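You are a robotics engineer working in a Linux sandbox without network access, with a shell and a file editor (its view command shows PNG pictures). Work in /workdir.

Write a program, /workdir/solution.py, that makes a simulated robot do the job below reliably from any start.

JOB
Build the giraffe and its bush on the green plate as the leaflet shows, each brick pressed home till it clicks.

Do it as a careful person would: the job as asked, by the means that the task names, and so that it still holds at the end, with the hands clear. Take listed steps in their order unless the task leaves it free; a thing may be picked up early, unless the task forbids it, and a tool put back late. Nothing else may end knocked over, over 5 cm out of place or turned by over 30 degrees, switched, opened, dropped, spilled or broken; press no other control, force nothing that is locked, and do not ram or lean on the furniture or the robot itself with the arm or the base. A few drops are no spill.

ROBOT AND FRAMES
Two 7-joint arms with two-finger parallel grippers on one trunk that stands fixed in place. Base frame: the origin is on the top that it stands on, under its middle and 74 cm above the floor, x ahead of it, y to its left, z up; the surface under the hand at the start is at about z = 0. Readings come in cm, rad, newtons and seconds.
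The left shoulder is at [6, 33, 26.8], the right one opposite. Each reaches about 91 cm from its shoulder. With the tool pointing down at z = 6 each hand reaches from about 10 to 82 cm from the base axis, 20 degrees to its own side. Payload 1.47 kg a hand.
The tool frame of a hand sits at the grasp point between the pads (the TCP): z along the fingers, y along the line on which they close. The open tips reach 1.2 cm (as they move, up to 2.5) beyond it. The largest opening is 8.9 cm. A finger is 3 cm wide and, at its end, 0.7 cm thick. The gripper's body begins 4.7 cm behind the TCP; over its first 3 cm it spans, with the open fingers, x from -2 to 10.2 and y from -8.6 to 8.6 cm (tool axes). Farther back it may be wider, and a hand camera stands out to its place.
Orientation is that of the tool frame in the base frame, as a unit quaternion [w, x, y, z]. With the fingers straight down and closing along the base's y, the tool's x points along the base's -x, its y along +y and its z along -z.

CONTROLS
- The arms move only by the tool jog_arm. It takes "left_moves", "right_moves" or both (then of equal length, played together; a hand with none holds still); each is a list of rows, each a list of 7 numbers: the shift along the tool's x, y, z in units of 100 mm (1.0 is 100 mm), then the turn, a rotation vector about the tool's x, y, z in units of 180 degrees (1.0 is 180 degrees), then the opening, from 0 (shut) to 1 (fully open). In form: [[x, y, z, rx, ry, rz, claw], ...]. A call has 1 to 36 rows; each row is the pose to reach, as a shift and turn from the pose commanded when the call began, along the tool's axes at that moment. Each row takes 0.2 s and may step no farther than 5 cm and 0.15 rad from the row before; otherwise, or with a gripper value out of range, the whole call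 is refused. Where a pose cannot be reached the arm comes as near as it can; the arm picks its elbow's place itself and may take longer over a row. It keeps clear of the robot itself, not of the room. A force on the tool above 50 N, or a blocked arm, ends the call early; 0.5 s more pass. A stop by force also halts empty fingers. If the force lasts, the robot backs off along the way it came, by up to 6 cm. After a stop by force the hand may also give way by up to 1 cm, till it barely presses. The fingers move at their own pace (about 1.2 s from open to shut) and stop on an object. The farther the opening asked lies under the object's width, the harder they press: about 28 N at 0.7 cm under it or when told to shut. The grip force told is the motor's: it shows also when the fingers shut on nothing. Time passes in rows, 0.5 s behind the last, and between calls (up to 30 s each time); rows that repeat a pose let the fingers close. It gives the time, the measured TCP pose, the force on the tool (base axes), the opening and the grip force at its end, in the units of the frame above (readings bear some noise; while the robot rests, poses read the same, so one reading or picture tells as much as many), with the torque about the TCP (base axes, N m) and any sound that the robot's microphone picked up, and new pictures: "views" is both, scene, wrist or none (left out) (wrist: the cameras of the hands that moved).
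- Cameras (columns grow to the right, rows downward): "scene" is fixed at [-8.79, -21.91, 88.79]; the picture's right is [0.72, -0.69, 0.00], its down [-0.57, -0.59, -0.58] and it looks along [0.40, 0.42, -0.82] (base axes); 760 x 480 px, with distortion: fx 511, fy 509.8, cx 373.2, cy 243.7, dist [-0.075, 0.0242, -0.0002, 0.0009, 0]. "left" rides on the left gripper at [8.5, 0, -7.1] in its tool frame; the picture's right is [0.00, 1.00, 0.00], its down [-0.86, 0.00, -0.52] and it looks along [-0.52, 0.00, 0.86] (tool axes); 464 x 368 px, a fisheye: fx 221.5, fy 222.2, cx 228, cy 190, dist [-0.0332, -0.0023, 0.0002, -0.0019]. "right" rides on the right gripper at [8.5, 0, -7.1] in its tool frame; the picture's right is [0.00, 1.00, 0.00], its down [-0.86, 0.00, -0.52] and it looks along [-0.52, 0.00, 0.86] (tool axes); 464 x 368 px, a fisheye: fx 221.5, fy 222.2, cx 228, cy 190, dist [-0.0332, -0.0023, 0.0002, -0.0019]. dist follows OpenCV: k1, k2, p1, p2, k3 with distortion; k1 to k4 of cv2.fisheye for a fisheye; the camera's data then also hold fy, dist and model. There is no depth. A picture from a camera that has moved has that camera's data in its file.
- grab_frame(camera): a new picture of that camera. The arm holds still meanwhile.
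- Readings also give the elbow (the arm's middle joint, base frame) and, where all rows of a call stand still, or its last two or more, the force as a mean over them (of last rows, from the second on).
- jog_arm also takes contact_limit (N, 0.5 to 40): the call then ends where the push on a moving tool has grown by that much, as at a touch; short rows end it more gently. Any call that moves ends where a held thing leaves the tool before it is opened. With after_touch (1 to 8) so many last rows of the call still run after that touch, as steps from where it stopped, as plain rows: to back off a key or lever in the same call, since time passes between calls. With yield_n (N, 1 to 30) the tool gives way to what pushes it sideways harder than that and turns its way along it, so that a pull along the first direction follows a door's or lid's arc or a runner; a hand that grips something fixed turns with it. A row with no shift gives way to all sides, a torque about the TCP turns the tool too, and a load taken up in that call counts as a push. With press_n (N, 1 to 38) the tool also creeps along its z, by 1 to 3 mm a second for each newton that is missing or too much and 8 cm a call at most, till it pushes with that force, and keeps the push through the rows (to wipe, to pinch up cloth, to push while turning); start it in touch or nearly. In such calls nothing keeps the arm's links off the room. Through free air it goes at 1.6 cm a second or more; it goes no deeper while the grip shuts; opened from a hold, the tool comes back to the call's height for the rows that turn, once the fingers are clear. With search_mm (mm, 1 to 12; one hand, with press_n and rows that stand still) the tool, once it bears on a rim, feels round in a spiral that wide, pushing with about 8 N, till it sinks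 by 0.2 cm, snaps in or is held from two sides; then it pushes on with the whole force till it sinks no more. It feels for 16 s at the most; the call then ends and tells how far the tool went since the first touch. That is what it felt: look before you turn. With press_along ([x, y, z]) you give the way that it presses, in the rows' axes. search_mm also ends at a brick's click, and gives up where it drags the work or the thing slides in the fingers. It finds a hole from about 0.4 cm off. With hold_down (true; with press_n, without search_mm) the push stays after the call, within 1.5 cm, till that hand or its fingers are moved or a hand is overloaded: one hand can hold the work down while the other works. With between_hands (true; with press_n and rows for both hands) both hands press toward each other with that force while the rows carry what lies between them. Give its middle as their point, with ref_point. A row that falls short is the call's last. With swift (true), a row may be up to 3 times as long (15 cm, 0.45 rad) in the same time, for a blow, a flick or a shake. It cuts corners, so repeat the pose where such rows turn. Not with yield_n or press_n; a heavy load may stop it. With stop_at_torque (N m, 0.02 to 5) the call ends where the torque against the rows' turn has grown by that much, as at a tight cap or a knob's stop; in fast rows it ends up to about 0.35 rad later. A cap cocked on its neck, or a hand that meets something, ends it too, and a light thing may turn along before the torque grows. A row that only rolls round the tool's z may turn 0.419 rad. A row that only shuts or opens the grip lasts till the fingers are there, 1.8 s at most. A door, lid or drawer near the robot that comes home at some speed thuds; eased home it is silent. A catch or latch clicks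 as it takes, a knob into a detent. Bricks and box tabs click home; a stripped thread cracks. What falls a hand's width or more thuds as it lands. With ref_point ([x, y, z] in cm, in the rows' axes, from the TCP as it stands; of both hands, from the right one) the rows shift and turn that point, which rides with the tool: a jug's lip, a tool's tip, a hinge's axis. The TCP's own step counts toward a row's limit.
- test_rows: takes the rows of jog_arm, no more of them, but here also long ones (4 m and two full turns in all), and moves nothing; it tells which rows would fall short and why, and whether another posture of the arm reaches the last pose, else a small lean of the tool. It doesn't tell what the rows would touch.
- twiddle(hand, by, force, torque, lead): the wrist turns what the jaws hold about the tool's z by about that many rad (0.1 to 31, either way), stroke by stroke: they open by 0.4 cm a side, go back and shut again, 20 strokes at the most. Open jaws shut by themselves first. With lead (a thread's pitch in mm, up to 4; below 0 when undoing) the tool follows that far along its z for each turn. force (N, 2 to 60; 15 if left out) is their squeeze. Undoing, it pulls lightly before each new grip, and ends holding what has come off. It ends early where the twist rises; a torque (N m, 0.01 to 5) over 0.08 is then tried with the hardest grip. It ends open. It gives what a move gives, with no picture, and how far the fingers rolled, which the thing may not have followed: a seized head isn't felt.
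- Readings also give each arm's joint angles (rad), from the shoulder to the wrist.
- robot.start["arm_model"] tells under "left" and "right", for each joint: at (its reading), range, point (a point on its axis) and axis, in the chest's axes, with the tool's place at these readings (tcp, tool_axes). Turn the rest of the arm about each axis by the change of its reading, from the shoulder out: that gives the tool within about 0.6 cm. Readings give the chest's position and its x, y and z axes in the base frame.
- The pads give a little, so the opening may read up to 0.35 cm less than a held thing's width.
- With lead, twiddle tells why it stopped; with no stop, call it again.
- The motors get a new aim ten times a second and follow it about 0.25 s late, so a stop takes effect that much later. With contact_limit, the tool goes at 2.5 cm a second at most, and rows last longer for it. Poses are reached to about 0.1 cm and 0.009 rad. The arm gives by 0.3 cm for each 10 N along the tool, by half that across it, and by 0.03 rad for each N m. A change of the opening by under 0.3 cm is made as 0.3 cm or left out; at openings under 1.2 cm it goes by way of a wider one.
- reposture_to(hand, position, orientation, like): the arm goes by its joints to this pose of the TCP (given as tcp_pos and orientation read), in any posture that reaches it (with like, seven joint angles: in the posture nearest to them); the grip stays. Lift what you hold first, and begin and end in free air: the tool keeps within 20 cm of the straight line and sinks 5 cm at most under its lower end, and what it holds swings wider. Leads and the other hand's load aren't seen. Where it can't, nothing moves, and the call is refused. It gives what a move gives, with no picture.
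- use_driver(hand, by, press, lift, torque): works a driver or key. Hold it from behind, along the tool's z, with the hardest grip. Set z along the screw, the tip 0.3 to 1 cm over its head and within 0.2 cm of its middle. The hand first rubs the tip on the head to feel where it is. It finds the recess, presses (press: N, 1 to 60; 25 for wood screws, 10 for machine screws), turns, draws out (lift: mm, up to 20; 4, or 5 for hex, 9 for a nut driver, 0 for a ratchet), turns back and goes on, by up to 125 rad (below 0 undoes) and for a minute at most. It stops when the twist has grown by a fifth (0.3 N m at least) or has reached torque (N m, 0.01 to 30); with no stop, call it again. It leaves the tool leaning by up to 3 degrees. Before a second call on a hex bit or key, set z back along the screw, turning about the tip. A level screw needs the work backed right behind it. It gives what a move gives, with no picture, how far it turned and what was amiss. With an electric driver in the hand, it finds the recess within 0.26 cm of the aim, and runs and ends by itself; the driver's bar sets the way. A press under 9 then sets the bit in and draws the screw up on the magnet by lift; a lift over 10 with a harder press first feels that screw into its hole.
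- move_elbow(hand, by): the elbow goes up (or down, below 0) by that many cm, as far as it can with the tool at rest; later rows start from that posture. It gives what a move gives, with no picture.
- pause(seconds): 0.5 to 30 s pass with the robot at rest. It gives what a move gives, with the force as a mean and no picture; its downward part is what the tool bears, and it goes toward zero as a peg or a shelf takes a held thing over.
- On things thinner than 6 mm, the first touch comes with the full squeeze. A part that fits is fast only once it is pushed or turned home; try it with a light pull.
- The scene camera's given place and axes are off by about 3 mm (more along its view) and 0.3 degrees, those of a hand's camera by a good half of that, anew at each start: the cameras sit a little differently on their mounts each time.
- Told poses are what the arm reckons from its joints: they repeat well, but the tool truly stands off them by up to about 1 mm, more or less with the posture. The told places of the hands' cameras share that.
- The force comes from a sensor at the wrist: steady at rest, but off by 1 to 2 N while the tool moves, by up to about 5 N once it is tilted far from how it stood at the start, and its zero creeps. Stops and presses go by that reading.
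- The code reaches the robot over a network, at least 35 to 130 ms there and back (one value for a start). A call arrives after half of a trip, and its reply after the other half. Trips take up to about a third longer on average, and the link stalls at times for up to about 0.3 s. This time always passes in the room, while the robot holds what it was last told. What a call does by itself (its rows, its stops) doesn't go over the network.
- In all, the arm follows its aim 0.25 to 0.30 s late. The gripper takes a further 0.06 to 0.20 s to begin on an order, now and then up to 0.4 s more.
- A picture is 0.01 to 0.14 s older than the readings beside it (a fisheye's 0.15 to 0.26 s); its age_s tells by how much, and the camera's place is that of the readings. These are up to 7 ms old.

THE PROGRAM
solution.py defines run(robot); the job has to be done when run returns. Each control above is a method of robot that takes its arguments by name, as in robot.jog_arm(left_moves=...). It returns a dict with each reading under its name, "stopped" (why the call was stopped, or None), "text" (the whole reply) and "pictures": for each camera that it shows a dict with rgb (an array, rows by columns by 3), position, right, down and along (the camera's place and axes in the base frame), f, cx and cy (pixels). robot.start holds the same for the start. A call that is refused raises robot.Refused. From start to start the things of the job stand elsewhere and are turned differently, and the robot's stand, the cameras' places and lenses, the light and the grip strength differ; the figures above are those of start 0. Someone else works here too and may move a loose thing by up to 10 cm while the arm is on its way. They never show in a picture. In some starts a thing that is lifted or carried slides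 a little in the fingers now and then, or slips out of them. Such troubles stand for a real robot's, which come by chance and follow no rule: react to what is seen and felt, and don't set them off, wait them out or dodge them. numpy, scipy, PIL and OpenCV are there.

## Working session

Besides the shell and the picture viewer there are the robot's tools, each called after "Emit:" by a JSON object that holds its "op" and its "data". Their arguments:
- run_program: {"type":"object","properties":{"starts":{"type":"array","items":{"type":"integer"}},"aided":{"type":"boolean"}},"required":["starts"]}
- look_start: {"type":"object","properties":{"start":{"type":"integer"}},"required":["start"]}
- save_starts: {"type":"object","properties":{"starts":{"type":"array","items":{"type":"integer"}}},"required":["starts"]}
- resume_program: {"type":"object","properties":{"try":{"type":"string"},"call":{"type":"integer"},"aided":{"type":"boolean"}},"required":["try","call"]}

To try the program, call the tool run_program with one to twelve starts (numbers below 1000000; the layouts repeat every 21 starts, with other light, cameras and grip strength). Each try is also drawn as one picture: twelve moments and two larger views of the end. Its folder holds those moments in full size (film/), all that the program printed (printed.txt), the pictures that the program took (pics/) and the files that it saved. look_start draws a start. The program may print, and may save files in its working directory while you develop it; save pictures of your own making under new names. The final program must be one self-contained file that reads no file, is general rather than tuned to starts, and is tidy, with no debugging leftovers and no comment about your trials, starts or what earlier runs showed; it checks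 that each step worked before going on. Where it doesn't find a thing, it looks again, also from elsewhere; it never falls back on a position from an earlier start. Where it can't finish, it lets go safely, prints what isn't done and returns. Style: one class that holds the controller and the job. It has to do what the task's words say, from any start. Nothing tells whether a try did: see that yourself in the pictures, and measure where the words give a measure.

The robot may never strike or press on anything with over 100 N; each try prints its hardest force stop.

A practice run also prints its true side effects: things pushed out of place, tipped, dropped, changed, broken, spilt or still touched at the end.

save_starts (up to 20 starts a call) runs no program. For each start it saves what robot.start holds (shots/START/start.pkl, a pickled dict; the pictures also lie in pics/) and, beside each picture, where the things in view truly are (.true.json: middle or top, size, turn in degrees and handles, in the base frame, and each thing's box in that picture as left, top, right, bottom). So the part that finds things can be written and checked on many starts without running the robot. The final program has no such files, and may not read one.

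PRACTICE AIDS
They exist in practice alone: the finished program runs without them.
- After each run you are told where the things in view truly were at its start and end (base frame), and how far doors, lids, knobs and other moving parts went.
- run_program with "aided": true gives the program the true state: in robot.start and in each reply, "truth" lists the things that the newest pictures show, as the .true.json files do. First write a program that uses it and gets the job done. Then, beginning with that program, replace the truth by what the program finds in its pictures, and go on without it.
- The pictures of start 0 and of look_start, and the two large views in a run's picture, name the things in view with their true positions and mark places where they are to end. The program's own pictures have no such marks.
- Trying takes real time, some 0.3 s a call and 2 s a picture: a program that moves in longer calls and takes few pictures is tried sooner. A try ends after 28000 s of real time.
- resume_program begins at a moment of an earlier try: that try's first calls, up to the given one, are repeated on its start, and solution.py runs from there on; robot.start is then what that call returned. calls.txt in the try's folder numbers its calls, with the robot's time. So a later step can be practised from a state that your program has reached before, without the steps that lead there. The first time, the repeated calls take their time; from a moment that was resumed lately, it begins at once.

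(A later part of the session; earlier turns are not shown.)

Emit:
{"op": "run_program", "data": {"starts": [14,17,18,20,9,10], "aided": true}}

```text
start 14: the program ran to its end; ended at 1101 s after 737 calls; force stops 0; side effects: giraffe is still touched; picture: runs/021_start14/film.png
truly, at the start (base frame, cm): green base plate middle [31.8, 16.9, 0.5], turned 160.0 degrees; brown two-by-two brick middle [17.4, 49.7, 1.2], turned 112.0 degrees; brown two-by-two brick middle [30.8, 57.0, 1.2], turned -151.0 degrees; light green round brick middle [28.6, 34.4, 1.2], turned -174.0 degrees; yellow two-by-two brick middle [41.6, 37.6, 1.2], turned 106.0 degrees; yellow two-by-two brick middle [42.5, 49.5, 1.2], turned 176.0 degrees; yellow two-by-six brick middle [25.8, -12.5, 1.2], turned 116.0 degrees; yellow two-by-two sloped brick middle [35.4, 38.2, 1.2], turned -80.0 degrees; orange two-by-two brick middle [35.9, 50.0, 1.2], turned 167.0 degrees; yellow two-by-two brick middle [24.3, 46.0, 1.2], turned -106.0 degrees; yellow two-by-two sloped brick middle [16.5, 32.8, 1.2], turned 112.0 degrees; orange two-by-two brick middle [29.7, 43.6, 1.2], turned -95.0 degrees; yellow two-by-two brick middle [30.0, 50.9, 1.2], turned -90.0 degrees; orange two-by-two brick middle [17.1, 42.6, 1.2], turned 140.0 degrees; yellow two-by-three brick middle [18.0, 4.4, 1.2], turned 120.0 degrees; yellow two-by-three sloped brick middle [27.9, -1.0, 1.2], turned 62.0 degrees
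truly, at the end (base frame, cm): green base plate middle [31.8, 16.9, 0.5], turned 160.0 degrees; brown two-by-two brick middle [30.8, 57.0, 1.2], turned -151.0 degrees; light green round brick middle [30.6, 36.0, 1.2], turned -144.0 degrees; yellow two-by-two brick middle [41.6, 37.6, 1.2], turned 106.0 degrees; yellow two-by-two brick middle [19.2, 11.4, 1.2], turned -6.0 degrees; yellow two-by-six brick middle [25.8, -12.5, 1.2], turned 116.0 degrees; yellow two-by-two sloped brick middle [34.0, 3.9, 0.8], turned -46.0 degrees; orange two-by-two brick middle [35.9, 50.0, 1.2], turned 167.0 degrees; yellow two-by-two brick middle [24.3, 46.0, 1.2], turned -106.0 degrees; yellow two-by-two sloped brick middle [22.1, 36.2, 1.2], turned 114.0 degrees; orange two-by-two brick middle [29.7, 43.6, 1.2], turned -95.0 degrees; yellow two-by-two brick middle [30.0, 50.9, 1.2], turned -90.0 degrees; orange two-by-two brick middle [17.1, 42.6, 1.2], turned 140.0 degrees; yellow two-by-three brick middle [18.0, 4.4, 1.2], turned 120.0 degrees; yellow two-by-three sloped brick middle [27.9, -1.0, 1.2], turned 62.0 degrees; brown round brick middle [36.7, 32.9, 1.2], turned -91.0 degrees
near-base slope True
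yellow 2x2 True 8s [] 0
lime 2x2 round False 195s ['l2x2 round/1'] 0
yellow 2x2 slope False 314s ['y2x2 slope/4', 'y2x2 slope/4', 'y2x2 slope/4', 'y2x2 slope/4', 'y2x2 slope/4', 'y2x2 slope/4', 'y2x2 slope/4', 'y2x2 slope/4'] 0
END built 0 calls 738 t 1100.6 cpu 135 setbacks 0

start 17: the program ran to its end; ended at 1101 s after 750 calls; force stops 0; side effects: giraffe is still touched; picture: runs/021_start17/film.png
truly, at the start (base frame, cm): green base plate middle [21.3, 20.0, 0.5], turned -164.0 degrees; brown two-by-two brick middle [11.7, 40.4, 1.2], turned -41.0 degrees; brown two-by-two brick middle [23.2, 45.9, 1.2], turned -89.0 degrees; light green round brick middle [23.0, 31.8, 1.2], turned -120.0 degrees; yellow two-by-two brick middle [31.8, 34.5, 1.2], turned -1.0 degrees; yellow two-by-two brick middle [38.4, 48.9, 1.2], turned 159.0 degrees; yellow two-by-six brick middle [22.5, 5.8, 1.2], turned 54.0 degrees; yellow two-by-two sloped brick middle [38.3, 37.8, 1.2], turned -173.0 degrees; orange two-by-two brick middle [29.5, 50.4, 1.2], turned -177.0 degrees; yellow two-by-two brick middle [19.1, 51.3, 1.2], turned -90.0 degrees; yellow two-by-two sloped brick middle [15.9, 33.6, 1.2], turned -43.0 degrees; orange two-by-two brick middle [22.9, 39.6, 1.2], turned 114.0 degrees; yellow two-by-two brick middle [24.0, 53.8, 1.2], turned -86.0 degrees; orange two-by-two brick middle [12.6, 51.6, 1.2], turned -45.0 degrees; yellow two-by-three brick middle [9.7, 4.7, 1.2], turned -171.0 degrees; yellow two-by-three sloped brick middle [26.7, -6.2, 1.2], turned 66.0 degrees
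truly, at the end (base frame, cm): 
near-base slope True
yellow 2x2 slope True 83s ['y2x2 slope/4', 'y2x2 slope/3'] 2
brown 1x1 round True 9s [] 0
orange 2x2 False 9s [] 0
yellow 2x3 slope False 159s ['y2x3 slope/4', 'y2x3 slope/4', 'y2x3 slope/4', 'y2x3 slope/4', 'y2x3 slope/4', 'y2x3 slope/4', 'y2x3 slope/4', 'y2x3 slope/4'] 0
brown 2x2 False 207s ['y2x3 slope/4', 'y2x3 slope/4', 'y2x3 slope/4', 'y2x3 slope/4', 'y2x3 slope/4', 'y2x3 slope/4', 'y2x3 slope/4', 'y2x3 slope/4', 'b2x2/1', 'b2x2/2'] 0
END built 0 calls 751 t 1100.8 cpu 86 setbacks 2

start 18: the program ran to its end; ended at 1102 s after 866 calls; force stops 0; side effects: none; picture: runs/021_start18/film.png
truly, at the start (base frame, cm): green base plate middle [27.1, 16.2, 0.5], turned -81.0 degrees; brown two-by-two brick middle [19.2, 42.6, 1.2], turned 165.0 degrees; brown two-by-two brick middle [24.5, 46.1, 1.2], turned -87.0 degrees; light green round brick middle [20.8, 31.6, 1.2], turned -179.0 degrees; yellow two-by-two brick middle [38.7, 34.6, 1.2], turned -35.0 degrees; yellow two-by-two brick middle [38.8, 46.4, 1.2], turned 179.0 degrees; yellow two-by-six brick middle [19.6, -8.7, 1.2], turned 16.0 degrees; yellow two-by-two sloped brick middle [34.1, 40.7, 1.2], turned 1.0 degrees; orange two-by-two brick middle [33.6, 50.0, 1.2], turned 166.0 degrees; yellow two-by-two brick middle [18.4, 51.6, 1.2], turned -85.0 degrees; yellow two-by-two sloped brick middle [15.5, 34.8, 1.2], turned -69.0 degrees; orange two-by-two brick middle [24.7, 40.3, 1.2], turned -86.0 degrees; yellow two-by-two brick middle [23.9, 52.0, 1.2], turned -98.0 degrees; orange two-by-two brick middle [12.6, 53.0, 1.2], turned -158.0 degrees; yellow two-by-three brick middle [16.7, 2.4, 1.2], turned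 152.0 degrees; yellow two-by-three sloped brick middle [25.8, 3.0, 1.2], turned -157.0 degrees
truly, at the end (base frame, cm): green base plate middle [27.1, 16.2, 0.5], turned -81.0 degrees; brown two-by-two brick middle [19.2, 42.6, 1.2], turned 165.0 degrees; brown two-by-two brick middle [24.5, 46.1, 1.2], turned -87.0 degrees; light green round brick middle [33.1, 22.2, 1.2], turned -103.0 degrees; yellow two-by-two brick middle [38.7, 34.6, 1.2], turned -35.0 degrees; yellow two-by-two brick middle [30.6, 33.0, 1.2], turned -90.0 degrees; yellow two-by-six brick middle [21.0, -12.3, 1.2], turned -71.0 degrees; yellow two-by-two sloped brick middle [33.7, 44.8, 1.6], turned -50.0 degrees; orange two-by-two brick middle [33.6, 50.0, 1.2], turned 166.0 degrees; yellow two-by-two brick middle [18.4, 51.6, 1.2], turned -85.0 degrees; yellow two-by-two sloped brick middle [12.5, 40.5, 1.2], turned -73.0 degrees; orange two-by-two brick middle [25.6, 40.8, 1.2], turned -81.0 degrees; yellow two-by-two brick middle [23.9, 52.0, 1.2], turned -98.0 degrees; orange two-by-two brick middle [12.6, 53.0, 1.2], turned -158.0 degrees; yellow two-by-three brick middle [16.7, 2.4, 1.2], turned 152.0 degrees; yellow two-by-three sloped brick middle [25.8, 3.0, 1.2], turned -157.0 degrees
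near-base slope True
yellow 2x6 False 88s ['y2x6/1'] 0
brown 1x1 round True 104s ['y2x6/2', 'b1x1 round/2'] 0
yellow 2x2 True 132s ['y2x2/0'] 0
lime 2x2 round True 2s [] 0
yellow 2x2 slope True 2s [] 0
brown 1x1 round False 293s [] 0
END built 0 calls 867 t 1101.9 cpu 118 setbacks 0

start 20: the program ran to its end; ended at 737 s after 536 calls; force stops 0; side effects: none; picture: runs/021_start20/film.png
truly, at the start (base frame, cm): green base plate middle [29.4, 20.5, 0.5], turned 116.0 degrees; brown two-by-two brick middle [17.2, 33.3, 1.2], turned -123.0 degrees; brown two-by-two brick middle [23.2, 39.4, 1.2], turned 33.0 degrees; light green round brick middle [23.3, 32.4, 1.2], turned 177.0 degrees; yellow two-by-two brick middle [34.3, 33.4, 1.2], turned -38.0 degrees; yellow two-by-two brick middle [38.6, 50.2, 1.2], turned -177.0 degrees; yellow two-by-six brick middle [18.5, -3.0, 1.2], turned 111.0 degrees; yellow two-by-two sloped brick middle [36.2, 41.7, 1.2], turned 7.0 degrees; orange two-by-two brick middle [30.8, 49.3, 1.2], turned 174.0 degrees; yellow two-by-two brick middle [15.8, 47.9, 1.2], turned -91.0 degrees; yellow two-by-two sloped brick middle [12.1, 40.1, 1.2], turned -81.0 degrees; orange two-by-two brick middle [23.6, 45.3, 1.2], turned -45.0 degrees; yellow two-by-two brick middle [22.9, 54.5, 1.2], turned -149.0 degrees; orange two-by-two brick middle [8.8, 49.2, 1.2], turned 45.0 degrees; yellow two-by-three brick middle [10.4, -1.5, 1.2], turned -3.0 degrees; yellow two-by-three sloped brick middle [25.5, -9.7, 1.2], turned 103.0 degrees
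truly, at the end (base frame, cm): green base plate middle [29.3, 20.5, 0.5], turned 116.0 degrees; brown two-by-two brick middle [17.2, 33.3, 1.2], turned -123.0 degrees; brown two-by-two brick middle [30.6, 1.4, 1.2], turned 38.0 degrees; light green round brick middle [16.9, -6.0, 1.2], turned 89.0 degrees; yellow two-by-two brick middle [34.3, 33.4, 1.2], turned -38.0 degrees; yellow two-by-two brick middle [39.5, 49.3, 1.2], turned -64.0 degrees; yellow two-by-six brick middle [20.0, 0.0, 1.2], turned -67.0 degrees; yellow two-by-two sloped brick middle [35.5, 42.1, 1.2], turned 18.0 degrees; orange two-by-two brick middle [30.8, 49.3, 1.2], turned 174.0 degrees; yellow two-by-two brick middle [15.8, 47.9, 1.2], turned -91.0 degrees; yellow two-by-two sloped brick middle [18.1, 43.5, 1.2], turned -82.0 degrees; yellow two-by-two brick middle [23.1, 54.1, 1.2], turned -129.0 degrees; yellow two-by-three brick middle [22.8, 11.3, 1.2], turned 13.0 degrees; yellow two-by-three sloped brick middle [25.5, -9.7, 1.2], turned 103.0 degrees; brown round brick middle [14.7, 10.2, 1.2], turned 81.0 degrees; brown round brick middle [28.4, 57.3, 1.2], turned 152.0 degrees
near-base slope True
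brown 2x2 True 48s ['b2x2/2'] 0
yellow 2x3 True 8s [] 0
yellow 2x6 True 38s ['y2x6/0'] 0
brown 1x1 round True 146s ['b1x1 round/2', 'b1x1 round/2', 'b1x1 round/2'] 1
yellow 2x2 True 65s ['y2x2/0'] 0
lime 2x2 round True 26s ['l2x2 round/3'] 0
yellow 2x2 slope True 74s ['y2x2 slope/0', 'y2x2 slope/0', 'y2x2 slope/0', 'y2x2 slope/0'] 0
END built 0 calls 536 t 736.5 cpu 60 setbacks 2

start 9: the program ran to its end; ended at 1101 s after 856 calls; force stops 0; side effects: none; picture: runs/021_start9/film.png
truly, at the start (base frame, cm): green base plate middle [29.0, 17.2, 0.5], turned -104.0 degrees; brown two-by-two brick middle [8.1, 42.1, 1.2], turned 16.0 degrees; brown two-by-two brick middle [23.4, 45.7, 1.2], turned 107.0 degrees; light green round brick middle [24.0, 34.5, 1.2], turned 178.0 degrees; yellow two-by-two brick middle [29.7, 36.8, 1.2], turned 19.0 degrees; yellow two-by-two brick middle [36.0, 48.8, 1.2], turned 165.0 degrees; yellow two-by-six brick middle [18.1, -7.5, 1.2], turned 135.0 degrees; yellow two-by-two sloped brick middle [36.5, 41.1, 1.2], turned -109.0 degrees; orange two-by-two brick middle [30.1, 48.8, 1.2], turned -175.0 degrees; yellow two-by-two brick middle [17.3, 50.2, 1.2], turned -105.0 degrees; yellow two-by-two sloped brick middle [15.6, 34.2, 1.2], turned -121.0 degrees; orange two-by-two brick middle [23.4, 39.9, 1.2], turned -94.0 degrees; yellow two-by-two brick middle [23.7, 55.3, 1.2], turned 169.0 degrees; orange two-by-two brick middle [9.6, 52.8, 1.2], turned -146.0 degrees; yellow two-by-three brick middle [8.2, 5.6, 1.2], turned -58.0 degrees; yellow two-by-three sloped brick middle [23.2, 2.8, 1.2], turned -164.0 degrees
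truly, at the end (base frame, cm): green base plate middle [29.0, 17.2, 0.5], turned -104.0 degrees; brown two-by-two brick middle [8.1, 42.1, 1.2], turned 16.0 degrees; brown two-by-two brick middle [23.4, 45.7, 1.2], turned 107.0 degrees; light green round brick middle [24.0, 34.5, 1.2], turned 178.0 degrees; yellow two-by-two brick middle [32.1, 34.5, 1.2], turned 3.0 degrees; yellow two-by-two brick middle [36.0, 48.8, 1.2], turned 165.0 degrees; yellow two-by-six brick middle [18.1, -7.5, 1.2], turned 135.0 degrees; yellow two-by-two sloped brick middle [29.1, 14.8, 2.2], turned -156.0 degrees; orange two-by-two brick middle [30.1, 48.8, 1.2], turned -175.0 degrees; yellow two-by-two brick middle [17.3, 50.2, 1.2], turned -105.0 degrees; yellow two-by-two sloped brick middle [14.2, 29.4, 1.2], turned -81.0 degrees; orange two-by-two brick middle [23.4, 39.9, 1.2], turned -94.0 degrees; yellow two-by-two brick middle [23.7, 55.3, 1.2], turned 169.0 degrees; orange two-by-two brick middle [9.6, 52.8, 1.2], turned -146.0 degrees; yellow two-by-three brick middle [8.2, 5.6, 1.2], turned -58.0 degrees; yellow two-by-three sloped brick middle [23.2, 2.8, 1.2], turned -164.0 degrees
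near-base slope True
yellow 2x2 slope False 323s [] 0
brown 1x1 round False 268s ['b1x1 round/2'] 0
END built 0 calls 857 t 1101.0 cpu 252 setbacks 0

start 10: the program ran to its end; ended at 437 s after 345 calls; force stops 0; side effects: none; picture: runs/021_start10/film.png
truly, at the start (base frame, cm): green base plate middle [20.6, -17.7, 0.5], turned -73.0 degrees; brown two-by-two brick middle [8.4, 6.3, 1.2], turned -54.0 degrees; brown two-by-two brick middle [24.8, 5.5, 1.2], turned 61.0 degrees; light green round brick middle [23.9, -5.9, 1.2], turned -177.0 degrees; yellow two-by-two brick middle [36.0, -6.9, 1.2], turned -73.0 degrees; yellow two-by-two brick middle [33.2, 2.4, 1.2], turned 178.0 degrees; yellow two-by-six brick middle [22.1, -52.9, 1.2], turned -33.0 degrees; yellow two-by-two sloped brick middle [31.2, 8.2, 1.2], turned 42.0 degrees; orange two-by-two brick middle [38.9, 8.2, 1.2], turned -4.0 degrees; yellow two-by-two brick middle [15.1, 9.5, 1.2], turned -77.0 degrees; yellow two-by-two sloped brick middle [9.9, -1.4, 1.2], turned -165.0 degrees; orange two-by-two brick middle [24.2, -0.2, 1.2], turned -92.0 degrees; yellow two-by-two brick middle [13.5, 15.7, 1.2], turned -92.0 degrees; orange two-by-two brick middle [15.8, 1.2, 1.2], turned -42.0 degrees; yellow two-by-three brick middle [15.3, -37.4, 1.2], turned -53.0 degrees; yellow two-by-three sloped brick middle [25.0, -37.3, 1.2], turned -6.0 degrees
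truly, at the end (base frame, cm): green base plate middle [20.6, -17.7, 0.5], turned -73.0 degrees; brown two-by-two brick middle [8.4, 6.3, 1.2], turned -54.0 degrees; brown two-by-two brick middle [24.5, 2.9, 1.2], turned -71.0 degrees; light green round brick middle [23.9, -5.9, 1.2], turned -177.0 degrees; yellow two-by-two brick middle [36.2, -6.7, 1.2], turned -69.0 degrees; yellow two-by-two brick middle [33.2, 2.4, 1.2], turned 178.0 degrees; yellow two-by-six brick middle [21.3, 16.2, 1.2], turned 138.0 degrees; yellow two-by-two sloped brick middle [31.2, 8.2, 1.2], turned 42.0 degrees; orange two-by-two brick middle [38.9, 8.2, 1.2], turned -4.0 degrees; yellow two-by-two brick middle [14.8, 9.5, 1.2], turned -80.0 degrees; yellow two-by-two sloped brick middle [9.8, -1.4, 1.2], turned -164.0 degrees; orange two-by-two brick middle [33.5, -16.4, 1.2], turned -102.0 degrees; yellow two-by-two brick middle [13.5, 15.7, 1.2], turned -92.0 degrees; orange two-by-two brick middle [16.5, 3.3, 1.2], turned -35.0 degrees; yellow two-by-three brick middle [14.0, -1.2, 1.2], turned 122.0 degrees; yellow two-by-three sloped brick middle [30.0, -33.7, 1.2], turned -45.0 degrees
orange 2x2 True 49s ['o2x2/2'] 0
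yellow 2x3 slope True 47s ['y2x3 slope/2'] 0
brown 2x2 True 98s ['b2x2/1', 'b2x2/2'] 0
yellow 2x3 True 9s [] 0
yellow 2x6 False 25s [] 4
brown 1x1 round no drop
yellow 2x2 no drop
END built 0 calls 345 t 437.3 cpu 33 setbacks 12
```

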